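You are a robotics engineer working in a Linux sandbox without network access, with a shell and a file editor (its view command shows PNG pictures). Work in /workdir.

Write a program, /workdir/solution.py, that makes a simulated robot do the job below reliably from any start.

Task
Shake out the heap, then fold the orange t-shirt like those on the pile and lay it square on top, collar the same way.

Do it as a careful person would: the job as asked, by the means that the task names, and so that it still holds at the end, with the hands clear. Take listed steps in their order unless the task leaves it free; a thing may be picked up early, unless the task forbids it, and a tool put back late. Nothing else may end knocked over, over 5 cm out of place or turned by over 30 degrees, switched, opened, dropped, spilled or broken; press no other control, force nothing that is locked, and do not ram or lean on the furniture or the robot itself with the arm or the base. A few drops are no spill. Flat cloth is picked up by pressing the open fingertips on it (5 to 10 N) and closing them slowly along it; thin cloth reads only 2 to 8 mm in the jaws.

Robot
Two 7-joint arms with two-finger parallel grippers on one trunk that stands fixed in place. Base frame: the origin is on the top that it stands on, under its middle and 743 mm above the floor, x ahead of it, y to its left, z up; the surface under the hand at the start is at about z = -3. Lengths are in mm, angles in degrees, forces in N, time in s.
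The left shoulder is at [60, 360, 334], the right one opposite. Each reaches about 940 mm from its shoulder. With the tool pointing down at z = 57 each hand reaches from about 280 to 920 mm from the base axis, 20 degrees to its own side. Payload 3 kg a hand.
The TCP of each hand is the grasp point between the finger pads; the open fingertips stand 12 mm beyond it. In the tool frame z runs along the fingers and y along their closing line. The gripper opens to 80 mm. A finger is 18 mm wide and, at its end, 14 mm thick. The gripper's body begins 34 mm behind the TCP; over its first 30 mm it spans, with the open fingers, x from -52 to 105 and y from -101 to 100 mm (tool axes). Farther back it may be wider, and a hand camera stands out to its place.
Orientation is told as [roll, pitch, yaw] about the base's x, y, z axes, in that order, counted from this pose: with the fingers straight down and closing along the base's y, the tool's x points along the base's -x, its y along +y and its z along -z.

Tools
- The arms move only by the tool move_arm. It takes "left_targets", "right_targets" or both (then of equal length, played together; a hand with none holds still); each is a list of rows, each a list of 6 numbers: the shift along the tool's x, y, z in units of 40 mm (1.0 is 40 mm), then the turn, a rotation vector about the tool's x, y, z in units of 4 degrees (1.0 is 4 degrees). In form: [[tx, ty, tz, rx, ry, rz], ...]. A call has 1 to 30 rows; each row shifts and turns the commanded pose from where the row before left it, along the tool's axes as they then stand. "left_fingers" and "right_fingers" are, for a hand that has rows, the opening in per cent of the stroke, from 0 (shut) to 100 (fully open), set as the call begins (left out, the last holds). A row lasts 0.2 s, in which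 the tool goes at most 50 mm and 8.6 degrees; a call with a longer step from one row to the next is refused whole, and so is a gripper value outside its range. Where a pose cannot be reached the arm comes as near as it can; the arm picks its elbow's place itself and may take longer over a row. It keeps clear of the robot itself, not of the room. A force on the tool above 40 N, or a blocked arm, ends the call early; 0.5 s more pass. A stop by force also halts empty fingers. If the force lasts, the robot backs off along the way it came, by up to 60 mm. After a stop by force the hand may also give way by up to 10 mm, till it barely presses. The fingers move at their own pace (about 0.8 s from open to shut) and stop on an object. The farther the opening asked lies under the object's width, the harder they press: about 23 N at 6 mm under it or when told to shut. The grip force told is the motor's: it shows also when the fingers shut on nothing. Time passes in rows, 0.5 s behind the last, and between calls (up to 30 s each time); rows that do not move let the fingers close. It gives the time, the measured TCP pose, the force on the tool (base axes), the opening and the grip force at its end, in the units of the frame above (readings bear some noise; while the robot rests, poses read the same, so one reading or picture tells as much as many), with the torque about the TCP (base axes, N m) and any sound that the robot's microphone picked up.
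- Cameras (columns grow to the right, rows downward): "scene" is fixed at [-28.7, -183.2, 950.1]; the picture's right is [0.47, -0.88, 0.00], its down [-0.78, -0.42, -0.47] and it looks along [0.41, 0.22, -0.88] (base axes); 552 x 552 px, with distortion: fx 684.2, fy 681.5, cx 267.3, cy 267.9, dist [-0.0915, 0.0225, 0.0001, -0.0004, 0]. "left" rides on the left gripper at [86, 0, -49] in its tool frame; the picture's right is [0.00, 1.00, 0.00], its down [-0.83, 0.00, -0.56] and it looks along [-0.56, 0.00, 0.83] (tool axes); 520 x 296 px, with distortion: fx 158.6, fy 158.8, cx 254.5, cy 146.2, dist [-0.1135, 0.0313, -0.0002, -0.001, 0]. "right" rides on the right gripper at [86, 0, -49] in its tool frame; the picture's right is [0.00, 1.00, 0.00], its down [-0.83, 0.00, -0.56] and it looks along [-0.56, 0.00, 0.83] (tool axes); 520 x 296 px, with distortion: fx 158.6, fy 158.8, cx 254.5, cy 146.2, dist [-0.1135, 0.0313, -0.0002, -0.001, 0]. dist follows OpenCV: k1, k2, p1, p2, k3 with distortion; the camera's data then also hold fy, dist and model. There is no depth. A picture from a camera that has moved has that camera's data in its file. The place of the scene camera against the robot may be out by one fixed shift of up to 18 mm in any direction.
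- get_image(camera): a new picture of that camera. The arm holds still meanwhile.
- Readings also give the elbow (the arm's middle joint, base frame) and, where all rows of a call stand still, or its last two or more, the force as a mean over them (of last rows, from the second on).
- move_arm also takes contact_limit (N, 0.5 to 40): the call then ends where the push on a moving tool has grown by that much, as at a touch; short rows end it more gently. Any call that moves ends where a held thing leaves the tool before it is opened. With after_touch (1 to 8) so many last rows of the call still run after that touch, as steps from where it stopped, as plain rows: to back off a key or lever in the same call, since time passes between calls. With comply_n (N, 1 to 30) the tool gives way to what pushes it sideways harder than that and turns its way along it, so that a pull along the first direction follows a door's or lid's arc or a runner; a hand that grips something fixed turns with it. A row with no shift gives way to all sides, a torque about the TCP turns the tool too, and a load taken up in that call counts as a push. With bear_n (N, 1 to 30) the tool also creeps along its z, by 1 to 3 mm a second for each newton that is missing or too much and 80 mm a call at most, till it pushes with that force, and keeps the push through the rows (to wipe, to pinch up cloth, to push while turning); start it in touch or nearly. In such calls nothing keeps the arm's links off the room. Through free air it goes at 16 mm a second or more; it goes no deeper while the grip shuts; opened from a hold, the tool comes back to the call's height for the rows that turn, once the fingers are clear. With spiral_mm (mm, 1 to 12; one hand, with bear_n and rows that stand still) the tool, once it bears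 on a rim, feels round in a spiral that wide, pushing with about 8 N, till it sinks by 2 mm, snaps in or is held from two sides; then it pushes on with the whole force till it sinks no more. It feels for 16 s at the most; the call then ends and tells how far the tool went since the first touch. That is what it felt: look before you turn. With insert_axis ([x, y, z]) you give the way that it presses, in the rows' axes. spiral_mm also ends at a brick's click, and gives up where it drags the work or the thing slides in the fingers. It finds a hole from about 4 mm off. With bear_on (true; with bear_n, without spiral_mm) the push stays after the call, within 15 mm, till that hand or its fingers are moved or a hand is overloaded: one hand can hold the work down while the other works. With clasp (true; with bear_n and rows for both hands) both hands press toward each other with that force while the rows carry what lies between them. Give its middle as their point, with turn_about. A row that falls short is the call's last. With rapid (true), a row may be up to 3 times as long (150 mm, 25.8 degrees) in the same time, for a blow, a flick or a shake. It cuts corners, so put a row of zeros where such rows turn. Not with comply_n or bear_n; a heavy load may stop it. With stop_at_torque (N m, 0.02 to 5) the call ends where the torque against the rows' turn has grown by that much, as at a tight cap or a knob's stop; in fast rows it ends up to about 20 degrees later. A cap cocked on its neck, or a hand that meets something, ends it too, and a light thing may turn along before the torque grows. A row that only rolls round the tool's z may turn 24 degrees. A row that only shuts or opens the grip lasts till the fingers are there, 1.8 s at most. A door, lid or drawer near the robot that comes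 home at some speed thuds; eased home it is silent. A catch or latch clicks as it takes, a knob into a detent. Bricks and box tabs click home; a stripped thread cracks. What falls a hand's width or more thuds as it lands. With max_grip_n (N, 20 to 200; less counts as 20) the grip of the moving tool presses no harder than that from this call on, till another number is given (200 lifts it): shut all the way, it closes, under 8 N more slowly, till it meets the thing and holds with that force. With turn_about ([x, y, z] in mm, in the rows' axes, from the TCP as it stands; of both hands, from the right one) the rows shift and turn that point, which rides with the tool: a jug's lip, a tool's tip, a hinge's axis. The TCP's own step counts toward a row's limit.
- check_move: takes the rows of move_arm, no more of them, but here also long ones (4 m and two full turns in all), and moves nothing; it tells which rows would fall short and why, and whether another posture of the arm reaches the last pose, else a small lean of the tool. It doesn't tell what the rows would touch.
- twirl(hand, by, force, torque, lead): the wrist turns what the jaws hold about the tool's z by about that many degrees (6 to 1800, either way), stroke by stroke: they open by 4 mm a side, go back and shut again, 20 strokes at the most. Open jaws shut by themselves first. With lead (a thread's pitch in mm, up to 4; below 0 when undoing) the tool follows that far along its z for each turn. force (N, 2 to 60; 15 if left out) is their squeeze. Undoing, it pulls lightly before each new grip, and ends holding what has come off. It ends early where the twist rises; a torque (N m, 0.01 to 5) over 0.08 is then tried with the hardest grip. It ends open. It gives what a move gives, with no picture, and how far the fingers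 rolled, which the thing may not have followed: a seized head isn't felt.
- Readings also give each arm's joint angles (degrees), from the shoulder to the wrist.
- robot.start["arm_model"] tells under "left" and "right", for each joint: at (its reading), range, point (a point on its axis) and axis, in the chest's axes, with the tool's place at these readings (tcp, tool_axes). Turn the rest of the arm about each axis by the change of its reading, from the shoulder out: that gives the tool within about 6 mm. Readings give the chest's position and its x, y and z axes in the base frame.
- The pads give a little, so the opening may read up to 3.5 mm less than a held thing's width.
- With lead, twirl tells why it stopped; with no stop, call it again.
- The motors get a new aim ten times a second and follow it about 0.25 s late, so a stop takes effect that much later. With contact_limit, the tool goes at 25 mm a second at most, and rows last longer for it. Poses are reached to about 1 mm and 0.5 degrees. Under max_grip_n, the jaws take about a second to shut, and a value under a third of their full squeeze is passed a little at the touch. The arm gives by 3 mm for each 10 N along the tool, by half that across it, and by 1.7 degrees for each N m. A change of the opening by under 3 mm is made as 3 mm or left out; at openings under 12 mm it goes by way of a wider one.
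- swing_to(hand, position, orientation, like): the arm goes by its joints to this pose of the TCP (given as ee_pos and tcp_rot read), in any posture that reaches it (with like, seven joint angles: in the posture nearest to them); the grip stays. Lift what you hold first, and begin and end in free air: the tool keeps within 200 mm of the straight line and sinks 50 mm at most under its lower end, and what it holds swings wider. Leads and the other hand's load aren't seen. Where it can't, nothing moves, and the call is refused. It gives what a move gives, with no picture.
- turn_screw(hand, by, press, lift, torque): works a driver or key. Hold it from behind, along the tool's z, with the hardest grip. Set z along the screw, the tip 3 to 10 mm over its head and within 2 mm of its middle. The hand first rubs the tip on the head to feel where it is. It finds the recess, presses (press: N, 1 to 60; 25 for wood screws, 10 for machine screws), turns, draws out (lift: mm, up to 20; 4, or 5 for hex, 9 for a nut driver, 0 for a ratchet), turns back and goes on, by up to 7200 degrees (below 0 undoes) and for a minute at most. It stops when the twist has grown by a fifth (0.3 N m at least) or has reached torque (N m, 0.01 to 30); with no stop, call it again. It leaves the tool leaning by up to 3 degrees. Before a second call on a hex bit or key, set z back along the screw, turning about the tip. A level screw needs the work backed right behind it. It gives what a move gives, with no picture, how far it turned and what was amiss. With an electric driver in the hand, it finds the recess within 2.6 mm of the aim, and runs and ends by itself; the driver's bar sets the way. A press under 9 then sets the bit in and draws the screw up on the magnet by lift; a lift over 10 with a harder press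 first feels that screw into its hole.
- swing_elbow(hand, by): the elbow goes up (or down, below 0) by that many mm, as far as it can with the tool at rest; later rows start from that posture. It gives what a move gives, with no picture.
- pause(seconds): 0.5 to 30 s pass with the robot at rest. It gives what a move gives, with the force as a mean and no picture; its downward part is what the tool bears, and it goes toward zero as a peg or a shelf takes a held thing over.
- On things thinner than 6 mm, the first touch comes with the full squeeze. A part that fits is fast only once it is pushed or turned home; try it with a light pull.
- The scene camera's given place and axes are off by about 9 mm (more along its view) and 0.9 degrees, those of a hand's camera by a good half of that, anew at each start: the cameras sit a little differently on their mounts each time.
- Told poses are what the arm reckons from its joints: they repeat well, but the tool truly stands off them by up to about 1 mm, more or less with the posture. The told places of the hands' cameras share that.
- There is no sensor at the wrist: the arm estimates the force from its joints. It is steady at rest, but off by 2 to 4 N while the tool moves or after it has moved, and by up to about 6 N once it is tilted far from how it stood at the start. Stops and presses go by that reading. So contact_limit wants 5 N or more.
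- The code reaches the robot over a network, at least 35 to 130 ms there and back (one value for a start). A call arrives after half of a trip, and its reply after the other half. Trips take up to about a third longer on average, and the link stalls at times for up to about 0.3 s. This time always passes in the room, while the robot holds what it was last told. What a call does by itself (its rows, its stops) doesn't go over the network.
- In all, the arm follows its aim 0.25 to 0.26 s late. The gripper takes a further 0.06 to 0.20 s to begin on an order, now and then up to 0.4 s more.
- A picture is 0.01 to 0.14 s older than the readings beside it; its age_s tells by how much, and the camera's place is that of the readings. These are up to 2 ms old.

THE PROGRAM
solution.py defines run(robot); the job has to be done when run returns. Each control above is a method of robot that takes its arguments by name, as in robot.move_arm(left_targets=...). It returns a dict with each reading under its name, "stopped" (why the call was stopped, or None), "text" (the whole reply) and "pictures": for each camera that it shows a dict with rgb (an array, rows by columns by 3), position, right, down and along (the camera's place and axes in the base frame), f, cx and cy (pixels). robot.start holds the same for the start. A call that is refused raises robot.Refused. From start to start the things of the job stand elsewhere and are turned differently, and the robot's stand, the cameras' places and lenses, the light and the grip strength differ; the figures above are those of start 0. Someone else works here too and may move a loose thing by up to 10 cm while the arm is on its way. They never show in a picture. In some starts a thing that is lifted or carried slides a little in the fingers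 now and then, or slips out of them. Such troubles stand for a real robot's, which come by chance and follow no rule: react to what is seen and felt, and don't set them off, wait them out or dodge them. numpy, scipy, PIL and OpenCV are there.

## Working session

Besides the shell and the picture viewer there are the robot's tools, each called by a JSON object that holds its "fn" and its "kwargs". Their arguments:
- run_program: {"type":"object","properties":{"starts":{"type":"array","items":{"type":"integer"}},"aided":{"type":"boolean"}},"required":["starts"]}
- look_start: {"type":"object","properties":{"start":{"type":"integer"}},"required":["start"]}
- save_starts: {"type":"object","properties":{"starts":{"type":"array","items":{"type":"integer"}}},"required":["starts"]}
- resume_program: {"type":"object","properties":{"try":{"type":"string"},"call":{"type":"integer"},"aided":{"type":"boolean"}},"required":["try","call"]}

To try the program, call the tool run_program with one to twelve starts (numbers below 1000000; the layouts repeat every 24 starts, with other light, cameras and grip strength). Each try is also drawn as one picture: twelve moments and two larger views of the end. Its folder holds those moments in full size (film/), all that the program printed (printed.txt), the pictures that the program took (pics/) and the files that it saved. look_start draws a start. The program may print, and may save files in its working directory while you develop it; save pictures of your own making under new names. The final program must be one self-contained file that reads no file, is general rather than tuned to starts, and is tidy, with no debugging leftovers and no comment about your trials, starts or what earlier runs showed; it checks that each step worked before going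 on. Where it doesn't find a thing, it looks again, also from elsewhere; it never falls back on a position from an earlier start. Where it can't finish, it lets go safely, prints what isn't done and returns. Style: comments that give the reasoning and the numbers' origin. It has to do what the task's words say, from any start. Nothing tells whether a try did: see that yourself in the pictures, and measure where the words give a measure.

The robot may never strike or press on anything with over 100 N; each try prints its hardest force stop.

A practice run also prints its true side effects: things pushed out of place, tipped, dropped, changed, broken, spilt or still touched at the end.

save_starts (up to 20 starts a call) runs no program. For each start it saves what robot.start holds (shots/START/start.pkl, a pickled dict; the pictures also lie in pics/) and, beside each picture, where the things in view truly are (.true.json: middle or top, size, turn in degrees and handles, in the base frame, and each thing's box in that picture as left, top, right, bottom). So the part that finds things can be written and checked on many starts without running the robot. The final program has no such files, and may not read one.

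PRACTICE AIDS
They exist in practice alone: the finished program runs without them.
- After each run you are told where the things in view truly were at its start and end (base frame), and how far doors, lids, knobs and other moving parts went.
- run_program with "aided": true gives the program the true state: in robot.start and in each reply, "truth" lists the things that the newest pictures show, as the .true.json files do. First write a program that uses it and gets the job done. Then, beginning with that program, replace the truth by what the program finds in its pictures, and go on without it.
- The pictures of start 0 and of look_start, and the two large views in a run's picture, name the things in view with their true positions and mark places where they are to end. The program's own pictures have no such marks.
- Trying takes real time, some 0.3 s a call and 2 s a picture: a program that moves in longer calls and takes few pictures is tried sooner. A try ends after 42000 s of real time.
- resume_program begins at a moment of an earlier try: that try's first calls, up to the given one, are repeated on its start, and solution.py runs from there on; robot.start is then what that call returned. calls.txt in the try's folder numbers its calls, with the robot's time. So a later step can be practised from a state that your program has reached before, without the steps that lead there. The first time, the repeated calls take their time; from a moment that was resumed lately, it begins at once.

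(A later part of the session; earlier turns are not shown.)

```bash
cd /workdir && sed -n 331,600p src/40_plan.py; cat src/37_relief.py
```

```text
def stroke_plans(room, cloth, frame, spot, lack):
    """One hand presses near the cloth's edge and draws it outward to a spot, by a little more than it lacks."""
    outward = unit(spot - FLAT.middle)
    edge = cloth.edge_from(frame, FLAT.middle, outward)
    start, angle = room.grip(cloth, frame.to_base(edge - 32 * outward), 22), frame.angle + angle_of(outward)
    plans = []
    for share, across in itertools.product((1, 0.7, 0.4), (90, 0)):
        xy = start + np.outer([0, share * min(lack + 10, 80)], heading(angle))
        holds = hold(abreast(xy, 0, 0), ON_TABLE, [angle + across] * 2)
        if room.fingers(holds).min() > -22:
            plans += [(min(room.margin(ways), 0) + 30 * share + across / 30, ways) for ways in room.manned(holds)]
    return plans


# ---------------------------------------------------------------- plans for folding

SIDE_GRIPS = np.array([[22, HEM[1]], [340, 255]])     # the hem's corner and the cuff
DROP = 14                         # lower fingertips would drag the cloth that they sweep over
SIDE_BITE, END_BITE = 24, 30      # the inner finger comes down so far in from the cloth's edge
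BESIDE = 10                       # and the outer one so far beside it


def fold_holds(edges, creases, angle, bite, drops):
    """Holds that take two points of the cloth's edge over a crease, toward a heading.

    The fingertips let go at the heights drops, and sweep on to unroll what they have pinched.
    """
    ahead = heading(angle)
    order = np.argsort(-edges @ left_of(ahead))
    radius = ((creases - edges) @ ahead - bite / 4)[order]
    swung = np.array([0, 0, 0.85, 1.15, 1.85, 2, 2])[:, None]
    along = np.maximum(swung * radius, bite)
    along[0] = (bite - BESIDE) / 2
    along[-1] += bite + 22
    # Tilted ahead, the outer finger reaches the table beside the cloth and gets under its edge.
    holds = hold(edges[order] + along[..., None] * ahead, FINGERTIP, angle, [EDGE_TILT, 5, 0, -5, -10, 0, 5])
    # The path is lower than a circle, so that the flap stays slack and doesn't lift the rest.
    holds[..., 2] += np.take(drops, order) + 0.8 * (1 - abs(swung - 1)) * (radius - bite / 2) + 3 * (swung < 2)
    holds[0, :, 2] = ON_TABLE + 2
    return holds


def side_holds(side, edges, bite):
    """Toward the hem the crease slants inward, and the hem's corner goes square across it."""
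    holds = fold_holds(edges, np.outer((HEM_CREASE + 3, CREASE + TOP), (0, side)), -90 * side, bite, (DROP, DROP + 3))
    at_hem = holds[:, holds[0, :, 0].argmin()]
    at_hem[:, 0] += abs(at_hem[:, 1] - at_hem[0, 1]) * SLANT
    return holds
TOP, SLANT = 0, 0.12


def side_fold(side, cloth, frame, bite):
    return side_holds(side, np.array([cloth.edge_from(frame, (x, 0), (0, side)) for x in SIDE_GRIPS[:, 0]]), bite)


def end_fold(cloth, frame, bite):
    """The collar's half goes over the rest; the crease takes up about 15 mm of it."""
    beside_neck = [cloth.edge_from(frame, (385, 0), (0, side)) - (0, 18 * side) for side in (1, -1)]
    edges = np.array([cloth.edge_from(frame, point, (1, 0)) for point in beside_neck])
    return fold_holds(edges, (frame.to_local(cloth.edge)[:, 0].max() - PILE_SIZE[0] - 15, 0), 180, bite, (DROP + 8,) * 2)


def side_fold_merits(room, places):
    return np.array([room.holding(side_holds(side, SIDE_GRIPS * (1, side), SIDE_BITE)[::2], places) for side in (1, -1)])


def slide_plans(room, frame, outline, press, later, lead):
    """Scored ways that press on the cloth and slide it, to where later(places) is good enough.

    Cloth that reaches far from the fingers can only be pulled, in the direction lead.
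    """
    middle, body = outline.mean(0), np.clip(outline, (-np.inf, -CREASE), (np.inf, CREASE))
    here, shares = frame.place, np.linspace(0, 1, 7)[:, None]

    def paths(places):
        """The cloth turns about its middle."""
        steps = here + shares * (places - here)[:, None]
        middles = in_places(middle, steps)
        steps[..., :2] += middles[:, :1] + shares * (middles[:, -1:] - middles[:, :1]) - middles
        return steps

    def rate(places):
        merits = [later(places), room.lying(outline, paths(places)[:, 2:]).min(-1) + 15,
                  AMPLE + 2 * room.grid.sample(room.on_table, in_places(body, places)).min(-1),
                  room.holding(press, places), np.full(len(places), AMPLE)]
        moves = frame.to_local(in_places(outline, places)) - outline
        if lead is not None:
            merits.append((moves @ lead - 0.7 * abs(moves @ left_of(lead))).min(-1) + AMPLE)
        return np.min(merits, axis=0) - norm(moves).mean(-1) / 12

    dice = np.random.default_rng(0)
    by_pile = frame.moved(*frame.offset_of(room.before_pile)).place
    places = np.vstack([dice.normal(about, spread, (400, 3)) for about, spread in (
        (here, (30, 30, 8)), (here, (90, 90, 25)), (here, (150, 150, 100)), (by_pile, (30, 30, 8)))])
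    places[:, :2] += in_places(middle, here * (0, 0, 1)) - in_places(middle, places * (0, 0, 1))
    places, merits = best_places(rate, places)
    plans = []
    for ways in room.manned(in_places(press[0], paths(places))):
        scores = merits + 2 * np.minimum(room.margin(ways), 0)
        plans += [(scores[k], {hand: way[k] for hand, way in ways.items()}) for k in np.argsort(-scores)[:3]]
    return plans


# ---------------------------------------------------------------- plans for stacking

# The folded shirt, the "packet", is always held at its folded edge, where no layer can escape.
ON_PILE = PILE_HEIGHT + FINGERTIP + 14        # the TCP's height as it lets go over the pile
# Laying it, a hand goes through these distances from the pile's folded edge and heights, from
# where the hanging end first touches; the cloth then neither slides nor bunches.
LAYING = np.array([(236, PILE_HEIGHT + 229), (152, PILE_HEIGHT + 150), (50, PILE_HEIGHT + 50), (18, ON_PILE)], float)
OVER_PILE = 5                     # the pose of a carry's way at which the packet hangs by the pile
SPREAD = 97                       # the mean distance of its weight from its middle


def folded_edge(ys, inward):
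    return np.array([[inward - PILE_SIZE[0] / 2, y] for y in ys])


def misplacement(packet, pile):
    """How far the packet's worst edge lies from the pile's."""
    return abs(pile.to_local(packet.to_base(PACKET.outline)) - PACKET.outline).max()


def carry_course(room, packet, hands, turned, numbers):
    """Two hands hang the packet from its corners and lay it on the pile, collar first.

    Where the farther arm can't follow, its hand may let go at some height, and the packet may be
    laid short, on an arc, to be dragged on afterwards. A turned hand has its camera inward.
    """
    *detour, swerve, lift, short, bend, height = numbers
    arc = short / 160 * np.degrees(bend / 100)
    axle = 2 * SPREAD ** 2 / PILE_SIZE[0]         # a dragged packet follows like a trailer
    goal = room.pile.moved((axle, 0) + short * heading(arc / 2), arc).moved((-axle, 0))
    top, floor = LAYING[0, 1] + 45, room.floor(packet.to_base(folded_edge([0], END_BITE)[0]))
    lifting = np.array([((END_BITE - BESIDE) / 2, floor + ON_TABLE + 6), (END_BITE, floor + 42), (140, floor + 184), (160, top)])
    laying = np.vstack([(LAYING[0, 0], top + lift / 2), LAYING, LAYING[-1] + (-STEP_OFF, 6)])
    middles = np.vstack([frame.to_base(folded_edge([0], x)) for frame, steps in ((packet, lifting), (goal, laying)) for x, _ in steps])
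    middles = np.insert(middles, 4, middles[3:5].mean(0) + detour, axis=0)
    turn = wrap(goal.angle - packet.angle)
    angles = packet.angle + 180 + np.array([0] * 4 + [turn / 2 + swerve] + [turn] * 6)
    spans = 2 * (CREASE - 17) + 5 * (np.arange(len(angles)) > 1)        # the hands part to keep the edge taut
    holds = hold(abreast(middles, angles, spans), [*lifting[:, 1], top + lift, *laying[:, 1]], angles,
                 [-EDGE_TILT, -5, 0, 0, 0, 0, 0, 0, -5, -15, -15])
    far = np.argmax([norm(room.pile.origin - SHOULDER[hand][:2]) for hand in hands])
    last = np.interp(ON_PILE + height, *LAYING[::-1, ::-1].T) - max(STEP_OFF - 2 * height, 0), ON_PILE + height
    behind, above = np.maximum(last - laying, 0).T
    # The hand that stays behind comes inward, or the cloth between the hands would be torn from them.
    inward = spans[-1] - np.sqrt(spans[-1] ** 2 - behind ** 2 - above ** 2)
    inward[-1] = inward[-2]
    holds[OVER_PILE:, far, :3] += np.column_stack([np.outer(behind, goal.x) + np.outer(inward, MIRROR[far] * goal.y), above])
    ways = {hand: unwound(hand, turned_round(way) if about else way) for hand, way, about in zip(hands, np.swapaxes(holds, 0, 1), turned)}
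    # The hanging packet has to pass the mast and the arms' feet, and to find room where it lands.
    sides = abreast(middles[[3, 4, 5, 7]], angles[[3, 4, 5, 7]], PILE_SIZE[1])
    swept = ndimage.zoom(sides, (4, 2, 1), order=1, mode="nearest").reshape(-1, 2)
    rooms = room.grid.sample(room.from_robot, swept) - 20, room.grid.sample(room.for_packet, goal.to_base(PACKET.edge[::3]))
    return ways, np.concatenate([np.minimum(np.concatenate(rooms), 0) / 5, np.array([*detour, 2 * swerve, lift]) / 60,
                                 [short / 8, bend / 25, height / 6]])


def carry_plans(room, packet, wanted, least_score):
    """The best few scored ways for the carry, worked out from several first guesses."""
    plans = []
    for (height, short), turned, hands in itertools.product(
            ((0, 0), (70, 0), (70, 80), (70, 160)), ((0, 0), (0, 1), (1, 0)), (HANDS, HANDS[::-1])):
        numbers = [(0, -300, 300), (0, -300, 300), (0, -80, 80), (120 if height else 10, 0, 200), (short, 0, 180),
                   (0, -50, 50), (height, 0, 85)]
        course = functools.partial(carry_course, room, packet, hands, turned)
        ways, _ = course(np.array(numbers)[:, 0])
        crossed = (ways["left"] - ways["right"])[[0, OVER_PILE], 1].min() < -110
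        if not crossed and least(clearances({hand: leaned(hand, way[:1]) for hand, way in ways.items()})) > -25:
            plans.append(eased(room, course, numbers, wanted))
            if plans[-1][0] > -6:
                break
    return ranked(plans, least_score)[:4]


def dragged(packet, grip, path):
    """The packet's frames as a point of it is drawn along a path; it turns freely about that point."""
    frames = [packet]
    for step, point in zip(np.diff(path, axis=0), path[1:]):
        lever = frames[-1].to_base(grip) - frames[-1].origin
        turn = np.degrees(step @ left_of(lever) / (lever @ lever + SPREAD ** 2))
        frames.append(Frame(point, frames[-1].angle + turn).moved(-grip))
    return frames


def drag_plans(room, packet):
    """One hand drags the packet onto the pile by that point of its folded edge that squares it best."""
    pile, shares = room.pile, np.linspace(0, 1, 9)
    drags = []
    for grip, bow in itertools.product(folded_edge(range(-80, 81, 20), END_BITE / 2), np.linspace(-0.3, 0.3, 21)):
        start, end = packet.to_base(grip), pile.to_base(grip)
        path = start + np.outer(shares, end - start) + np.outer(bow * np.sin(np.pi * shares), left_of(end - start))
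        frames = dragged(packet, grip, path)
        off = misplacement(frames[-1], pile)
        # Cloth can't be pushed, and a packet that meets the pile askew would shove it.
        if (off < min(0.7 * misplacement(packet, pile), 30) and (end - start) @ unit(start - packet.origin) > -4
                and all(abs(wrap(frame.angle - pile.angle)) < 30 for frame in frames)
                and room.grid.sample(room.from_robot, path[:5]).min() > CREASE - 25 - abs(grip[1])):
            drags.append((off + abs(grip[1]) * norm(end - start) / 400 + 10 * abs(bow), path))
    if not drags:
        return []
    _, path = min(drags, key=lambda drag: drag[0])
    distance = norm(path[-1] - path[0])
    # Held lower, the drooping corners would catch on the pile's edge and push it along.
    heights = ON_PILE + np.minimum(np.where(shares < 0.5, 1 / 3, 0.7 * (1 - shares)) * distance, LIFT)
    return pull_plans(room, path, heights, packet.angle, pile.angle)
LIFT = 50


def pull_plans(room, path, heights, first, last):
    """One hand pinches an edge of the packet and takes it along a path; first and last point inward from that edge."""
    floor = room.floor(path[0])
    xy = np.vstack([path[0] + np.outer((-BESIDE / 2, END_BITE / 2), heading(first)), path, path[-1] - STEP_OFF * heading(last)])
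    angles = first + 180 + np.array([0, 0, *np.linspace(0, 1, len(path)), 1]) * wrap(last - first)
    holds = hold(abreast(xy, angles, 0), [floor + ON_TABLE + 6, floor + 30, *heights, ON_PILE + 6], angles,
                 [-EDGE_TILT, -5] + [0] * (len(path) - 1) + [-10, -10])
    return [(room.margin(ways), ways) for ways in room.manned(holds)]


def tug_plans(room, cloth, packet):
    """One hand draws that corner of the folded edge outward which lies farthest within the pile's."""
    pile = room.pile
    outline = pile.to_local(cloth.edge)
    outward = np.array([(-1, 1), (-1, -1)])
    corners = outline[(outline @ outward.T).argmax(0)]
    # A packet that is shorter than the pile is to lack as much at either end.
    length = np.clip(outline[:, 0].max() - corners[:, 0].mean(), 224, PILE_SIZE[0])
    lacks = np.maximum((length / 2 - 5, CREASE - 6) - corners * outward, 0)
    side = norm(lacks).argmax()
    log('TUG', corners.ravel(), lacks.ravel())
    if norm(lacks[side]) < 13:
        return []
    start = Frame(pile.to_base(corners[side]), packet.angle).to_base(-outward[side] * (END_BITE / 2 - 3, 17))
    path = start + np.outer((0, 0.5, 1), pile.to_base(lacks[side] * outward[side]) - pile.origin)
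    return pull_plans(room, path, ON_PILE + np.array([8, 12, 0]), packet.angle, pile.angle)
# ---------------------------------------------------------------- the folded shirt by its height

def relief(views, xy, table_z):
    """The heights at which the views agree on the grain; where they don't, that of the nearest such place."""
    # Views from far aside count less: for them an edge may hide the place.
    weights = np.float32([np.exp(-norm(xy - view.position[:2]) / 70) for view in views])
    levels, agreement = table_z + np.arange(-14, 120, 2), []
    for z in levels:
        grains = np.array([view.on_plane("grain", xy, z) for view in views])
        shares = weights * np.isfinite(grains)
        shares, grains = shares / (shares.sum(0) + 1e-9), np.nan_to_num(grains)
        alike = (shares * grains).sum(0) ** 2 - ((shares * grains) ** 2).sum(0)
        at_best = (shares * (1 - shares) * grains ** 2).sum(0)
        agreement.append(cv2.GaussianBlur(alike, (0, 0), 2) / (cv2.GaussianBlur(at_best, (0, 0), 2) + 0.03))
    heights = levels[np.argmax(agreement, 0)]
    sure = opened((np.max(agreement, 0) > 0.35) & (ndimage.morphological_gradient(heights, 3) < 11), 5)
    return heights[tuple(ndimage.distance_transform_edt(~sure, return_indices=True)[1])]


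def find_packet(views, table, table_z, pile, spot):
    """The folded shirt about a spot, and that together with the pile; None if it isn't there."""
    grid = Grid(spot, 260, 2.5)
    on_table = depth_in_box(table.to_local(grid.xy), TABLE_SIZE)
    on_pile = grid.depth_in(grid.fill(pile.to_base(PILE_OUTLINE)))
    for view in views:
        rough = opened(view.on_plane("orange", grid.xy, table_z) > 0.35, 5)
        view.learn_wood(grid.xy, table_z, (on_table > 20) & (grid.depth_in(rough) < -15))
    z = relief(views, grid.xy, table_z)
    orange = fused(views, grid.xy, z)
    # A place is bare if any one view shows wood there. The cloth's rim lies lower than its top.
    wood = np.any([opened(abs(view.on_plane("orange", grid.xy, z - 5) + 0.2) < 0.55, 3) for view in views], 0)
    cloth = ndimage.binary_fill_holes(~opened(~opened((orange > 0.45) & ~wood, 3), 7))
    bare = wood & (on_table > 20) & (z < table_z + 16)
    height = z - (np.median(z[bare]) if bare.any() else table_z)
    # Beside the pile's folded end, low cloth is the pile itself, which a drag may have shoved.
    beside = on_pile < np.interp(pile.to_local(grid.xy)[..., 0], (-120, -60), (-40, -4))
    packet = largest_part(opened(cloth & (beside | (height > PILE_HEIGHT + 5)), 5))
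    packet |= cloth & (grid.depth_in(packet) > -35) & (pile.to_local(grid.xy)[..., 0] > 40) & (on_pile < 8)
    packet = ndimage.binary_fill_holes(~opened(~largest_part(packet), 25))
    DBG.update(height=height, bias=np.median(z[bare]) - table_z, cloth=cloth)
    if packet.sum() * grid.cell ** 2 > 100 * 100:
        return [Cloth(grid, mask, orange, on_table) for mask in (packet, largest_part(cloth | packet))]
DBG = {}


def packet_frame(cloth):
    """The folded shirt's frame, from its sides and its folded edge; its open end is too ragged."""
    frame = Frame(cloth.middle, cloth.toward_collar())
    for _ in range(3):
        rear, front = (np.mean([cloth.edge_from(frame, (x, 0), (0, side)) for x in xs for side in (1, -1)], axis=0)
                       for xs in ((-80, -50), (30, 60)))
        left, middle, right = end = [cloth.edge_from(frame, (0, y), (-1, 0)) for y in (65, 0, -65)]
        frame = frame.moved((np.mean(end, axis=0)[0] + PILE_SIZE[0] / 2, (rear + front)[1] / 2),
                            angle_of(2 * unit(front - rear) + left_of(unit(right - left))))
    return frame
```

```bash
cd /workdir && bash dev/build.sh dev/hook.py dev/h2.py && python3 -c "import ast;ast.parse(open('solution.py').read());print('ok')" && python3 -c "
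for s in (341,374,351,382,347,352,378,343,360,361,357,369): print(s,s%24,s//24%2)"; cp -r src /tmp/src043
```

```text
ok
341 5 0
374 14 1
351 15 0
382 22 1
347 11 0
352 16 0
378 18 1
343 7 0
360 0 1
361 1 1
357 21 0
369 9 1
```

{"fn": "run_program", "kwargs": {"starts": [341,374,351,382,347,352,378,343,360,361,357,369], "aided": true}}

```text
start 341: the program ran to its end; ended at 597 s after 340 calls; force stops 0; side effects: none; picture: runs/043_start341/film.png
truly, at the start (base frame, mm): orange t-shirt middle [223.0, 96.0, 28.0], its own corners (two of the hem, then the upper outer ends) [[202.0, 34.0, -6.0], [198.0, 104.0, -6.0], [296.0, 166.0, -3.0], [267.0, 92.0, -6.0]], the middle of its top edge [253.0, 88.0, 61.0], 17% lying open
truly, at the end (base frame, mm): orange t-shirt middle [-220.0, -54.0, 45.0], its own corners (two of the hem, then the upper outer ends) [[-90.0, -80.0, 39.0], [-162.0, -165.0, 44.0], [-237.0, -120.0, 46.0], [-203.0, -115.0, 54.0]], the middle of its top edge [-127.0, -120.0, 41.0], 29% lying open; folded orange t-shirt middle [-212.0, -65.0, 24.0], turned -128.0 degrees; folded orange t-shirt middle [-202.0, -74.0, 3.0], turned -131.0 degrees
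The shirt is folded and lies on the pile.

start 374: the program ran to its end; ended at 718 s after 344 calls; force stops 0; side effects: none; picture: runs/043_start374/film.png
truly, at the start (base frame, mm): orange t-shirt middle [139.0, 68.0, 32.0], its own corners (two of the hem, then the upper outer ends) [[104.0, 14.0, -1.0], [117.0, 82.0, -1.0], [228.0, 117.0, 1.0], [181.0, 52.0, -2.0]], the middle of its top edge [166.0, 53.0, 66.0], 17% lying open
truly, at the end (base frame, mm): orange t-shirt middle [-283.0, -125.0, 49.0], its own corners (two of the hem, then the upper outer ends) [[-216.0, -171.0, -1.0], [-281.0, -232.0, 6.0], [-345.0, -126.0, 52.0], [-277.0, -169.0, 44.0]], the middle of its top edge [-240.0, -202.0, -1.0], 23% lying open; folded orange t-shirt middle [-316.0, -53.0, 28.0], turned -147.0 degrees; folded orange t-shirt middle [-321.0, -68.0, 7.0], turned -149.0 degrees
Not done: the folded shirt lies 307 mm off the pile's edges

start 351: the program ran to its end; ended at 739 s after 401 calls; force stops 0; side effects: none; picture: runs/043_start351/film.png
truly, at the start (base frame, mm): orange t-shirt middle [200.0, 131.0, 27.0], its own corners (two of the hem, then the upper outer ends) [[155.0, 84.0, -6.0], [180.0, 148.0, -7.0], [295.0, 163.0, -4.0], [238.0, 108.0, -7.0]], the middle of its top edge [223.0, 111.0, 61.0], 17% lying open
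truly, at the end (base frame, mm): orange t-shirt middle [-270.0, -47.0, 46.0], its own corners (two of the hem, then the upper outer ends) [[-155.0, -81.0, 39.0], [-193.0, -145.0, 44.0], [-332.0, -91.0, 43.0], [-245.0, -88.0, 38.0]], the middle of its top edge [-179.0, -118.0, 41.0], 29% lying open; folded orange t-shirt middle [-260.0, -53.0, 23.0], turned -124.0 degrees; folded orange t-shirt middle [-250.0, -62.0, 2.0], turned -127.0 degrees
Laying the folded shirt went wrong: a hand fell short of its aim
The shirt is folded and lies on the pile.

start 382: the program ran to its end; ended at 615 s after 312 calls; force stops 0; side effects: none; picture: runs/043_start382/film.png
truly, at the start (base frame, mm): orange t-shirt middle [214.0, 36.0, 32.0], its own corners (two of the hem, then the upper outer ends) [[211.0, -29.0, -2.0], [188.0, 37.0, -2.0], [266.0, 123.0, 1.0], [258.0, 44.0, -2.0]], the middle of its top edge [245.0, 36.0, 65.0], 17% lying open
truly, at the end (base frame, mm): orange t-shirt middle [-192.0, -142.0, 51.0], its own corners (two of the hem, then the upper outer ends) [[-67.0, -89.0, 46.0], [-109.0, -258.0, 51.0], [-153.0, -257.0, 52.0], [-151.0, -172.0, 49.0]], the middle of its top edge [-89.0, -153.0, 45.0], 29% lying open; folded orange t-shirt middle [-186.0, -156.0, 28.0], turned -104.0 degrees; folded orange t-shirt middle [-178.0, -165.0, 7.0], turned -107.0 degrees
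A fold went wrong: a hand fell short of its aim
Not done: the folded shirt lies 235 mm off the pile's edges

start 347: the program ran to its end; ended at 1179 s after 571 calls; force stops 1, the hardest at 60 N; side effects: none; picture: runs/043_start347/film.png
truly, at the start (base frame, mm): orange t-shirt middle [330.0, 77.0, 25.0], its own corners (two of the hem, then the upper outer ends) [[277.0, 39.0, -8.0], [314.0, 98.0, -9.0], [430.0, 91.0, -6.0], [363.0, 47.0, -9.0]], the middle of its top edge [349.0, 53.0, 59.0], 17% lying open
truly, at the end (base frame, mm): orange t-shirt middle [-199.0, -69.0, 42.0], its own corners (two of the hem, then the upper outer ends) [[-105.0, -165.0, 47.0], [-210.0, -210.0, 41.0], [-273.0, -141.0, 39.0], [-218.0, -114.0, 37.0]], the middle of its top edge [-165.0, -165.0, 38.0], 30% lying open; folded orange t-shirt middle [-185.0, -71.0, 21.0], turned -159.0 degrees; folded orange t-shirt middle [-198.0, -89.0, 0.0], turned -162.0 degrees
The shirt is folded and lies on the pile.

start 352: the program ran to its end; ended at 951 s after 432 calls; force stops 0; side effects: none; picture: runs/043_start352/film.png
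truly, at the start (base frame, mm): orange t-shirt middle [195.0, 28.0, 32.0], its own corners (two of the hem, then the upper outer ends) [[183.0, -36.0, -1.0], [170.0, 32.0, -1.0], [258.0, 107.0, 1.0], [240.0, 30.0, -2.0]], the middle of its top edge [226.0, 24.0, 66.0], 17% lying open
truly, at the end (base frame, mm): orange t-shirt middle [153.0, 47.0, 39.0], its own corners (two of the hem, then the upper outer ends) [[136.0, 99.0, -1.0], [166.0, 38.0, -1.0], [215.0, 57.0, 50.0], [168.0, 36.0, 15.0]], the middle of its top edge [266.0, 71.0, 28.0], 15% lying open
Laying the folded shirt went wrong: stopped in row 2 (left hand): the arm was blocked (arm near the other arm); the commanded pose is now the measured one
Drawing the hands back went wrong: a move was refused: row 1 steps farther than a row can; nothing moved
Not done: the folded shirt lies 77 mm off the pile's edges

start 378: the program ran to its end; ended at 1206 s after 608 calls; force stops 0; side effects: small tee is still touched; picture: runs/043_start378/film.png
truly, at the start (base frame, mm): orange t-shirt middle [296.0, 52.0, 32.0], its own corners (two of the hem, then the upper outer ends) [[289.0, -12.0, -1.0], [270.0, 54.0, -2.0], [352.0, 137.0, 1.0], [340.0, 58.0, -2.0]], the middle of its top edge [326.0, 51.0, 66.0], 17% lying open
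truly, at the end (base frame, mm): orange t-shirt middle [-19.0, -40.0, 45.0], its own corners (two of the hem, then the upper outer ends) [[17.0, -139.0, 2.0], [-64.0, -98.0, 31.0], [-70.0, 9.0, 23.0], [-50.0, -52.0, 5.0]], the middle of its top edge [-34.0, -120.0, 13.0], 18% lying open; folded orange t-shirt middle [-197.0, -147.0, 28.0], turned -121.0 degrees; folded orange t-shirt middle [-186.0, -156.0, 7.0], turned -124.0 degrees
Drawing the hands back went wrong: a hand fell short of its aim
Beginning anew: the folded shirt doesn't show its front
Not done: the shirt is not folded and on the pile

start 343: the program ran to its end; ended at 687 s after 356 calls; force stops 0; side effects: none; picture: runs/043_start343/film.png
truly, at the start (base frame, mm): orange t-shirt middle [146.0, -155.0, 35.0], its own corners (two of the hem, then the upper outer ends) [[196.0, -195.0, 1.0], [130.0, -175.0, 1.0], [105.0, -62.0, 3.0], [165.0, -115.0, 0.0]], the middle of its top edge [163.0, -130.0, 68.0], 17% lying open; folded orange t-shirt middle [435.0, -475.0, 31.0], turned -23.0 degrees; folded orange t-shirt middle [443.0, -465.0, 10.0], turned -26.0 degrees
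truly, at the end (base frame, mm): orange t-shirt middle [421.0, -491.0, 53.0], its own corners (two of the hem, then the upper outer ends) [[454.0, -377.0, 47.0], [471.0, -391.0, 49.0], [415.0, -487.0, 53.0], [337.0, -506.0, 51.0]], the middle of its top edge [480.0, -391.0, 53.0], 29% lying open; folded orange t-shirt middle [435.0, -476.0, 31.0], turned -23.0 degrees; folded orange t-shirt middle [443.0, -465.0, 10.0], turned -26.0 degrees
The shirt is folded and lies on the pile.

start 360: the program ran to its end; ended at 538 s after 276 calls; force stops 0; side effects: none; picture: runs/043_start360/film.png
truly, at the start (base frame, mm): orange t-shirt middle [198.0, -199.0, 35.0], its own corners (two of the hem, then the upper outer ends) [[259.0, -222.0, 1.0], [189.0, -223.0, 1.0], [131.0, -122.0, 4.0], [205.0, -155.0, 1.0]], the middle of its top edge [208.0, -169.0, 68.0], 17% lying open; folded orange t-shirt middle [526.0, -571.0, 31.0], turned -57.0 degrees; folded orange t-shirt middle [536.0, -570.0, 10.0], turned -59.0 degrees
truly, at the end (base frame, mm): orange t-shirt middle [513.0, -575.0, 55.0], its own corners (two of the hem, then the upper outer ends) [[610.0, -564.0, 47.0], [612.0, -541.0, 53.0], [511.0, -631.0, 50.0], [564.0, -608.0, 55.0]], the middle of its top edge [611.0, -516.0, 50.0], 25% lying open; folded orange t-shirt middle [526.0, -571.0, 31.0], turned -57.0 degrees; folded orange t-shirt middle [536.0, -570.0, 10.0], turned -59.0 degrees
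The shirt is folded and lies on the pile.

start 361: the program ran to its end; ended at 739 s after 403 calls; force stops 0; side effects: none; picture: runs/043_start361/film.png
truly, at the start (base frame, mm): orange t-shirt middle [239.0, -25.0, 33.0], its own corners (two of the hem, then the upper outer ends) [[269.0, 32.0, -1.0], [262.0, -37.0, -1.0], [155.0, -82.0, 1.0], [196.0, -14.0, -2.0]], the middle of its top edge [211.0, -12.0, 66.0], 17% lying open; folded orange t-shirt middle [597.0, 202.0, 29.0], turned 65.0 degrees; folded orange t-shirt middle [585.0, 210.0, 8.0], turned 63.0 degrees
truly, at the end (base frame, mm): orange t-shirt middle [430.0, -136.0, 5.0], its own corners (two of the hem, then the upper outer ends) [[543.0, 64.0, 12.0], [528.0, 74.0, 24.0], [337.0, -244.0, 18.0], [392.0, -225.0, 22.0]], the middle of its top edge [317.0, -314.0, -1.0], 47% lying open; folded orange t-shirt middle [597.0, 203.0, 29.0], turned 65.0 degrees; folded orange t-shirt middle [585.0, 210.0, 8.0], turned 63.0 degrees
Beginning anew: a fold could not be made
Not done: the shirt is not folded and on the pile

start 357: the program ran to its end; ended at 776 s after 397 calls; force stops 0; side effects: none; picture: runs/043_start357/film.png
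truly, at the start (base frame, mm): orange t-shirt middle [191.0, -36.0, 27.0], its own corners (two of the hem, then the upper outer ends) [[160.0, 20.0, -7.0], [214.0, -23.0, -7.0], [194.0, -137.0, -4.0], [158.0, -66.0, -7.0]], the middle of its top edge [165.0, -53.0, 61.0], 17% lying open; folded orange t-shirt middle [301.0, 408.0, 23.0], turned 116.0 degrees; folded orange t-shirt middle [288.0, 404.0, 2.0], turned 113.0 degrees
truly, at the end (base frame, mm): orange t-shirt middle [435.0, -115.0, 0.0], its own corners (two of the hem, then the upper outer ends) [[531.0, 99.0, 1.0], [502.0, 103.0, 12.0], [352.0, -216.0, 24.0], [401.0, -246.0, 7.0]], the middle of its top edge [341.0, -310.0, -6.0], 50% lying open; folded orange t-shirt middle [301.0, 408.0, 23.0], turned 116.0 degrees
Beginning anew: a fold could not be made
Not done: the shirt is not folded and on the pile

start 369: the program ran to its end; ended at 726 s after 383 calls; force stops 0; side effects: none; picture: runs/043_start369/film.png
truly, at the start (base frame, mm): orange t-shirt middle [162.0, -93.0, 30.0], its own corners (two of the hem, then the upper outer ends) [[152.0, -30.0, -4.0], [188.0, -89.0, -4.0], [130.0, -190.0, -1.0], [121.0, -110.0, -4.0]], the middle of its top edge [132.0, -100.0, 63.0], 17% lying open; folded orange t-shirt middle [338.0, 277.0, 26.0], turned 116.0 degrees; folded orange t-shirt middle [326.0, 279.0, 5.0], turned 114.0 degrees
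truly, at the end (base frame, mm): orange t-shirt middle [314.0, -142.0, 2.0], its own corners (two of the hem, then the upper outer ends) [[587.0, -216.0, -4.0], [331.0, -427.0, 2.0], [171.0, -225.0, -4.0], [390.0, 130.0, -3.0]], the middle of its top edge [164.0, -30.0, -3.0], 84% lying open; folded orange t-shirt middle [338.0, 277.0, 26.0], turned 116.0 degrees; folded orange t-shirt middle [326.0, 279.0, 5.0], turned 114.0 degrees
A shake went wrong: a hand fell short of its aim
A stroke went wrong: a hand fell short of its aim
A shake went wrong: a hand fell short of its aim
Beginning anew: the shirt would not lie flat
Not done: the shirt is not folded and on the pile
```

```bash
cd /workdir && for s in 341 374 351 382 347 352 378 343 360; do echo "== $s"; grep -E "VARIANT|QUAD|EXT|DONE|SIDETUG|PUSH|TAKEOFF|TUG|STACK|FAR" runs/043_start$s/log.txt | cut -c1-230; done
```

```text
== 341
[0s] VARIANT 0
[1596s] QUAD [[515, 590], [472, 397], [724, 529], [684, 364]] neck [695 458] own [[674, 430], [680, 428], [598, 420], [604, 428]] top 34.0 pile [-1.5 -0.5 -0.2]
[1596s] EXT [474.5 362.1] [722.2 585.2] frame [609.3 465.8 -12.2]
[2145s] FAR -120.0 -68.33333333333333
[2145s] QUAD [[-30, 107], [-56, -84], [158, 113], [148, -109]] neck [151   1] own [[141, 48], [145, -54], [80, -56], [114, -38]] top 79.0 pile [ 0.  -0.2 -0.2]
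[2145s] EXT [ -97.1 -107.1] [171.7 115. ] frame [58.1  3.6 -4.7]
[2145s] STACK (array([-10.3,   0.1]), -0.8649764638805095) (array([58.1,  3.6]), -4.670503747283533) 66.7351374064967
[2368s] FAR -114.66666666666667 -114.66666666666667
[2368s] QUAD [[-102, 93], [-112, -93], [96, 122], [109, -103]] neck [114  12] own [[113, 57], [106, -47], [24, -54], [57, -32]] top 81.0 pile [-0.8 -0.8 -0.2]
[2368s] EXT [-119.6 -102.6] [125.3 131. ] frame [8.9 0.7 0.9]
[2368s] STACK (array([8.9, 0.7]), 0.9316843776531982) (array([8.9, 0.7]), 0.9316843776531982) 10.555018314737211
[2368s] TUG [-105.1   79.3 -106.3  -88.9] [ 5.4 16.2  4.1  6.6]
[2605s] FAR -122.66666666666667 -119.0
[2605s] QUAD [[-112, 112], [-118, -83], [91, 127], [103, -96]] neck [109  19] own [[108, 64], [103, -46], [21, -53], [49, -26]] top 68.0 pile [-1.4 -0.  -0.2]
[2605s] EXT [-123.9  -94.9] [117.4 116.4] frame [0.8 9.3 0.2]
[2605s] STACK (array([0.8, 9.3]), 0.23300025081351805) (array([0.8, 9.3]), 0.23300025081351805) 9.83342108667118
[2605s] TUG [-112.8  105.  -112.3  -77.7] [ 0.   0.   0.  17.8]
[2777s] FAR -122.66666666666667 -122.66666666666667
[2777s] QUAD [[-120, 99], [-117, -98], [92, 121], [89, -108]] neck [100   8] own [[105, 63], [100, -48], [14, -58], [37, -33]] top 68.0 pile [-0.8 -0.8 -0.2]
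[2777s] EXT [-126.8 -108.2] [117.1 116.8] frame [-0.4 -1.9  2.2]
[2777s] STACK (array([-0.4, -1.9]), 2.1822093013469726) (array([-0.4, -1.9]), 2.1822093013469726) 6.637861238283662
[2777s] TUG [-121.7   90.8 -116.2  -96.6] [0.  4.7 0.  0. ]
[2777s] DONE 6.637861238283662
[2777s] PUSH 1 (np.float64(116.80467777887199), np.float64(107.71166348732237))
[2806s] FAR -122.66666666666667 -122.0
[2806s] QUAD [[-120, 99], [-117, -98], [92, 121], [89, -108]] neck [100   8] own [[105, 63], [100, -48], [14, -58], [37, -33]] top 68.0 pile [-0.8 -0.8 -0.2]
[2806s] EXT [-127.6 -108. ] [116.  126.1] frame [-0.6 -1.6  2. ]
== 374
[0s] VARIANT -5
[1909s] QUAD [[351, 692], [364, 494], [557, 687], [575, 522]] neck [572 595] own [[550, 586], [546, 623], [404, 553], [470, 548]] top 41.0 pile [-2.5 -0.4 -0.1]
[1909s] EXT [346.5 496. ] [583.7 690.4] frame [471.9 596.9   2.7]
[2678s] QUAD [[25, 85], [-25, -88], [176, 72], [160, -120]] neck [166 -17] own [[153, 19], [169, -68], [45, -64], [118, -30]] top 114.0 pile [-1.7 -0.3  0.1]
[2678s] EXT [ -53.9 -126. ] [186.3 104.6] frame [  54.   -18.7 -174.4]
[2678s] STACK (array([-38. , -22.1]), -171.60135870751708) (array([ 54. , -18.7]), -174.4074398281828) 307.3065455683759
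[2678s] DONE 307.3065455683759
== 351
[0s] VARIANT 0
[1606s] QUAD [[552, 541], [507, 350], [759, 480], [706, 305]] neck [734 380] own [[702, 362], [723, 391], [555, 368], [628, 377]] top 36.0 pile [-3.3 -0.2 -0.2]
[1606s] EXT [502.3 299.9] [755.6 542.1] frame [640.1 414.4 -15.6]
[2233s] QUAD [[-2, 129], [-59, -48], [171, 83], [134, -126]] neck [157 -21] own [[147, 17], [143, -67], [14, -46], [97, -26]] top 88.0 pile [-1.8  0.1 -0.1]
[2233s] EXT [ -70.9 -124.6] [180.8 116.3] frame [ 72.7   0.3 -13.7]
[2233s] STACK (array([-16.3, -13.6]), 2.39031187613881) (array([72.7,  0.3]), -13.730888126137643) 100.29343449398941
[2467s] FAR -118.66666666666667 -118.66666666666667
[2467s] QUAD [[-104, 108], [-110, -75], [101, 121], [91, -112]] neck [116   8] own [[106, 36], [108, -39], [-34, -60], [36, -16]] top 82.0 pile [-1.8  0.1 -0.1]
[2467s] EXT [-121.2 -111.2] [122.2 123.6] frame [4.4 7.5 0.6]
[2467s] STACK (array([4.4, 7.5]), 0.6314273095497924) (array([4.4, 7.5]), 0.6314273095497924) 8.87205566894474
[2467s] TUG [ -97.5  101.7 -103.3  -73.6] [ 9.5  0.   3.7 21.9]
[2720s] FAR -125.33333333333333 -124.66666666666667
[2720s] QUAD [[-115, 94], [-116, -99], [94, 122], [86, -117]] neck [102  -5] own [[102, 36], [106, -40], [-37, -72], [32, -20]] top 79.0 pile [-1.8  0.1 -0.1]
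[2720s] EXT [-128.2 -121. ] [120.2 117.3] frame [-0.7 -4.5  1.4]
[2720s] STACK (array([-0.7, -4.5]), 1.382169297036853) (array([-0.7, -4.5]), 1.382169297036853) 7.506454502453778
[2720s] TUG [-110.1   88.  -114.9  -95.4] [1.3 7.5 0.  0.1]
[2720s] DONE 7.506454502453778
[2720s] PUSH 1 (np.float64(117.32467067756517), np.float64(120.98518896191888))
[3014s] FAR -126.0 -125.33333333333333
[3014s] QUAD [[-115, 94], [-116, -99], [94, 121], [86, -119]] neck [103  -8] own [[102, 35], [106, -40], [-37, -72], [32, -20]] top 77.0 pile [-1.8  0.1 -0.1]
[3014s] EXT [-128.2 -121.9] [118.9 118.3] frame [-1.3 -7.3  0.1]
[3014s] PUSH -1 (np.float64(118.34617686134042), np.float64(121.85013117362665))
[3082s] FAR -124.33333333333333 -124.33333333333333
[3082s] QUAD [[-115, 94], [-115, -98], [94, 121], [87, -114]] neck [103  -8] own [[102, 35], [106, -38], [-38, -71], [32, -20]] top 77.0 pile [-1.8  0.1 -0.1]
[3082s] EXT [-128.1 -116.1] [120.5 118.4] frame [ 0.  -5.2  1.4]
== 382
[0s] VARIANT -5
[1955s] QUAD [[624, 276], [448, 353], [538, 81], [378, 151]] neck [463 113] own [[459, 131], [445, 129], [451, 228], [454, 227]] top 38.0 pile [-2.8 -2.3  0.9]
[1955s] EXT [374.9  85.6] [613.9 356.8] frame [ 484.1  210.6 -111.6]
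[2554s] FAR -109.0 -100.0
[2554s] QUAD [[-92, 105], [-105, -81], [115, 115], [96, -137]] neck [104  10] own [[114, 84], [106, -91], [61, -98], [48, -15]] top 98.0 pile [-2.2 -1.   1. ]
[2554s] EXT [-110.6 -134.2] [120.  121.4] frame [23.2 -0.  -4.9]
[2554s] STACK (array([10.1, -1.8]), -3.2226270876567753) (array([23.2, -0. ]), -4.871161215781456) 32.25534507126342
[2554s] TUG [ -91.2   89.3 -104.9  -83.9] [15.8  6.2  2.1 11.6]
[2750s] QUAD [[-120, 113], [-111, -74], [101, 124], [88, -123]] neck [93 26] own [[99, 93], [99, -80], [56, -90], [37, -7]] top 79.0 pile [-2.2 -1.   1. ]
[2750s] EXT [-120.8 -119.4] [110.3 129.7] frame [-4.5 17.  86.9]
[2750s] STACK (array([-4.5, 17. ]), 86.89427341585917) (array([-4.5, 17. ]), 86.89427341585917) 234.85754317877863
[2750s] DONE 234.85754317877863
== 347
[0s] VARIANT 0
[1840s] QUAD [[34, 574], [31, 776], [-178, 585], [-184, 766]] neck [-183  668] own [[-150, 688], [-151, 654], [-81, 739], [-57, 710]] top 31.0 pile [-1.8 -1.3  0.1]
[1840s] EXT [-195.7  575.2] [ 38.3 774.1] frame [ -85.3  672.6 -178.9]
[2594s] QUAD [[-193, 688], [-70, 530], [-14, 809], [94, 657]] neck [ 40 742] own [[23, 713], [4, 740], [-2, 628], [-42, 637]] top 28.0 pile [ 0.4 -1.2  0.1]
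[2594s] EXT [-192.1  534.9] [ 90.7 800.8] frame [-39.7 679.   36.9]
[2594s] STACK (array([-15.4,  -2.6]), 25.606367928488623) (array([-39.7, 679. ]), 36.918744211216904) 772.6031202441782
[3319s] FAR -117.0 -70.33333333333333
[3319s] QUAD [[-26, 90], [-62, -94], [166, 70], [146, -131]] neck [146 -16] own [[152, 29], [141, -79], [78, -111], [77, -48]] top 86.0 pile [ 0.2 -1.1  0.1]
[3319s] EXT [ -92.9 -135.6] [172.4  99.1] frame [ 45.4 -14.2  -6.7]
[3319s] STACK (array([ -6.7, -11.5]), -9.386535646175531) (array([ 45.4, -14.2]), -6.694606206136541) 58.078702190866544
[3502s] FAR -103.33333333333333 -103.33333333333333
[3502s] QUAD [[-92, 91], [-97, -94], [118, 105], [106, -137]] neck [124  -3] own [[124, 41], [129, -71], [50, -105], [42, -44]] top 78.0 pile [ 0.2 -1.1  0.1]
[3502s] EXT [-107.8 -133.6] [134.3 106. ] frame [ 17.8 -12.3  -1.4]
[3502s] STACK (array([ 17.8, -12.3]), -1.3876135328637247) (array([ 17.8, -12.3]), -1.3876135328637247) 20.29807161614937
[3502s] TUG [-94.   84.2 -98.4 -91. ] [16.3 11.3 11.9  4.5]
[3837s] FAR -107.33333333333333 -107.33333333333333
[3837s] QUAD [[-103, 93], [-98, -92], [113, 110], [106, -134]] neck [112  11] own [[119, 47], [128, -70], [49, -105], [40, -43]] top 70.0 pile [ 0.2 -1.1  0.1]
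[3837s] EXT [-114.4 -132.7] [132.  115.6] frame [ 18.3 -11.1   0.5]
[3837s] STACK (array([ 18.3, -11.1]), 0.5173237873590324) (array([ 18.3, -11.1]), 0.5173237873590324) 19.23313939520949
[3837s] TUG [-102.1   90.4  -85.9  -93. ] [ 5.9  5.1 22.1  2.5]
[3969s] FAR -114.0 -114.0
[3969s] QUAD [[-111, 90], [-105, -100], [113, 109], [126, -111]] neck [104  -2] own [[119, 45], [128, -70], [45, -106], [34, -46]] top 69.0 pile [ 0.2 -1.1  0.1]
[3969s] EXT [-116.5 -141.6] [130.2 110.4] frame [ 11.6 -13.3  -0.2]
[3969s] STACK (array([ 11.6, -13.3]), -0.15042102872143914) (array([ 11.6, -13.3]), -0.15042102872143914) 13.659982241644528
[3969s] TUG [-107.4   88.7  -96.8  -98.1] [ 3.8  6.8 14.4  0. ]
[4117s] FAR -113.33333333333333 -113.33333333333333
[4117s] QUAD [[-112, 91], [-111, -103], [113, 105], [117, -117]] neck [ 94 -16] own [[115, 40], [121, -75], [33, -110], [28, -48]] top 69.0 pile [ 0.2 -1.1  0.1]
[4117s] EXT [-119.3 -143.6] [123.3 111.9] frame [  7.2 -15.8  -2.3]
[4117s] STACK (array([  7.2, -15.8]), -2.302912220164785) (array([  7.2, -15.8]), -2.302912220164785) 20.73769938258593
[4117s] DONE 20.73769938258593
[4117s] SIDETUG 111.8861298600648 143.56438231055284
[4155s] FAR -116.0 -113.33333333333333
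[4155s] QUAD [[-112, 91], [-111, -103], [113, 105], [117, -117]] neck [ 94 -16] own [[115, 40], [121, -75], [33, -110], [28, -48]] top 69.0 pile [ 0.2 -1.1  0.1]
[4155s] EXT [-120.  -131.9] [122.9 111.2] frame [  7.7 -13.6  -1.4]
[4155s] PUSH -1 (np.float64(111.20202292812873), np.float64(131.88879896839416))
[4215s] FAR -119.0 -115.33333333333333
[4215s] QUAD [[-112, 92], [-109, -102], [114, 105], [116, -115]] neck [ 94 -15] own [[116, 40], [120, -73], [33, -107], [28, -46]] top 69.0 pile [-1.8  5.   1.1]
[4215s] EXT [-121.7 -114.8] [122.5 122.9] frame [ 4.9 -4.5  2.4]
== 352
[0s] VARIANT 0
[2497s] QUAD [[158, 920], [206, 727], [362, 955], [416, 774]] neck [400 845] own [[366, 866], [398, 822], [270, 884], [302, 870]] top 37.0 pile [-2.2  2.2  0.3]
[2497s] EXT [147.4 733.6] [404.9 961.4] frame [286.1 848.1  13.6]
[2670s] QUAD [[136, 952], [142, 752], [345, 944], [354, 751]] neck [355 827] own [[329, 856], [351, 807], [238, 893], [267, 873]] top 37.0 pile [-1.7  2.1  0.4]
[2670s] EXT [117.8 751.3] [361.9 954.9] frame [243.7 855.3   2.3]
[2670s] STACK (array([1.5, 0.6]), 1.3164255139414536) (array([243.7, 855.3]), 2.344943923716471) 860.3839047350855
[3379s] QUAD [[-65, 85], [27, -131], [89, 88], [139, -118]] neck [128  -3] own [[98, 16], [113, -102], [56, -11], [42, 27]] top 101.0 pile [-1.7  2.6  0.7]
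[3379s] EXT [ -65.6 -135.3] [146.2  97.9] frame [72.9  4.9 24.5]
[3379s] STACK (array([72.9,  4.9]), 24.516015082822292) (array([72.9,  4.9]), 24.51601508282232) 126.01159807755808
[3577s] QUAD [[-72, 94], [-122, -56], [94, 79], [22, -161]] neck [ 85 -58] own [[94, 11], [64, -130], [38, -19], [40, 25]] top 100.0 pile [-1.7  2.6  0.7]
[3577s] EXT [-123.7 -155.7] [109.7  96.5] frame [ 13.6 -26.4 -21.1]
[3577s] STACK (array([ 13.6, -26.4]), -21.051917807599807) (array([ 13.6, -26.4]), -21.051917807599807) 76.95711688618896
[3597s] DONE 76.95711688618896
[3597s] TAKEOFF
== 378
[0s] VARIANT -5
[2769s] QUAD [[514, 563], [380, 426], [666, 408], [541, 283]] neck [610 352] own [[599, 369], [596, 341], [453, 387], [495, 375]] top 38.0 pile [ 152.2 -172.9   75.3]
[2769s] EXT [-258.9  301.9] [  9.7 572.4] frame [-110.9  441.6   31.6]
[4694s] QUAD [[196, 218], [26, 284], [182, 99], [0, 102]] neck [125 107] own [[179, 117], [88, 110], [28, 199], [77, 157]] top 143.0 pile [-1.5  3.6  0.3]
== 343
[0s] VARIANT 0
[2106s] QUAD [[454, 369], [409, 163], [651, 325], [615, 137]] neck [647 224] own [[610, 214], [617, 218], [495, 257], [489, 334]] top 47.0 pile [-0.  -1.9  0.9]
[2106s] EXT [405.3 146.3] [651.8 375.1] frame [545.4 257.7  -7.8]
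[2623s] FAR -111.33333333333333 -101.66666666666667
[2623s] QUAD [[-77, 111], [-107, -79], [145, 68], [85, -120]] neck [125 -28] own [[123, -2], [113, -22], [9, 8], [-25, 81]] top 76.0 pile [-0.9 -2.5  1. ]
[2623s] EXT [-112.2 -121.5] [142.  113.4] frame [21.5  1.4 -7.8]
[2623s] STACK (array([-4.4, -3.8]), -3.4585839775361364) (array([21.5,  1.4]), -7.807647019214556) 36.372286325217374
[2623s] TUG [-72.7 110.2 -97.8 -78.5] [35.9  0.  10.9 17. ]
[2818s] FAR -116.0 -116.0
[2818s] QUAD [[-111, 117], [-113, -82], [116, 100], [79, -102]] neck [104   4] own [[101, 25], [96, 3], [-12, 19], [-61, 86]] top 76.0 pile [-0.9 -2.5  1. ]
[2818s] EXT [-120.3 -104.5] [118.4 129.9] frame [ 7.  12.  -0.3]
[2818s] STACK (array([ 7., 12.]), -0.3201094180944324) (array([ 7., 12.]), -0.3201094180944324) 12.69865270042186
[2818s] TUG [-110.7  113.3 -105.4  -78. ] [ 0.   0.   2.8 17.5]
[2992s] FAR -118.33333333333333 -118.33333333333333
[2992s] QUAD [[-122, 103], [-120, -93], [115, 96], [66, -113]] neck [95 -7] own [[98, 22], [91, 0], [-17, 14], [-65, 79]] top 74.0 pile [-0.9 -2.5  1. ]
[2992s] EXT [-125.9 -114.4] [118.6 121.3] frame [2.8 3.5 1.6]
[2992s] STACK (array([2.8, 3.5]), 1.6209295890844828) (array([2.8, 3.5]), 1.6209295890844828) 6.963271767914861
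[2992s] TUG [-119.   101.4 -110.6  -88.8] [0.  0.  1.1 6.7]
[2992s] DONE 6.963271767914861
[2992s] PUSH 1 (np.float64(121.29313448756214), np.float64(114.37552710871557))
[3074s] FAR -118.33333333333333 -118.33333333333333
[3074s] QUAD [[-121, 103], [-120, -93], [115, 96], [66, -113]] neck [95 -8] own [[98, 21], [92, 0], [-17, 14], [-65, 78]] top 77.0 pile [-0.9 -2.5  1. ]
[3074s] EXT [-124.6 -114.4] [118.7 114.7] frame [3.2 1.2 0.5]
== 360
[0s] VARIANT -5
[2012s] QUAD [[280, 589], [229, 394], [470, 517], [436, 354]] neck [455 435] own [[415, 402], [434, 417], [306, 430], [360, 406]] top 54.0 pile [-1.  -1.  -0.9]
[2012s] EXT [234.  346.8] [470.8 581.6] frame [374.1 450.  -17.4]
[2366s] FAR -117.66666666666667 -117.0
[2366s] QUAD [[-104, 107], [-116, -96], [95, 91], [103, -83]] neck [101   0] own [[74, -39], [88, -21], [-45, -42], [11, -51]] top 81.0 pile [-0.3 -0.9 -0.8]
[2366s] EXT [-121.9 -102.1] [114.9 107.3] frame [ 4.7  1.6 -3.3]
[2366s] STACK (array([4.7, 1.6]), -3.261855978324263) (array([4.7, 1.6]), -3.261855978324263) 10.639744970989526
[2366s] TUG [-108.8  103.1 -117.1  -89.9] [0.1 0.  0.  5.6]
[2366s] DONE 10.639744970989526
```

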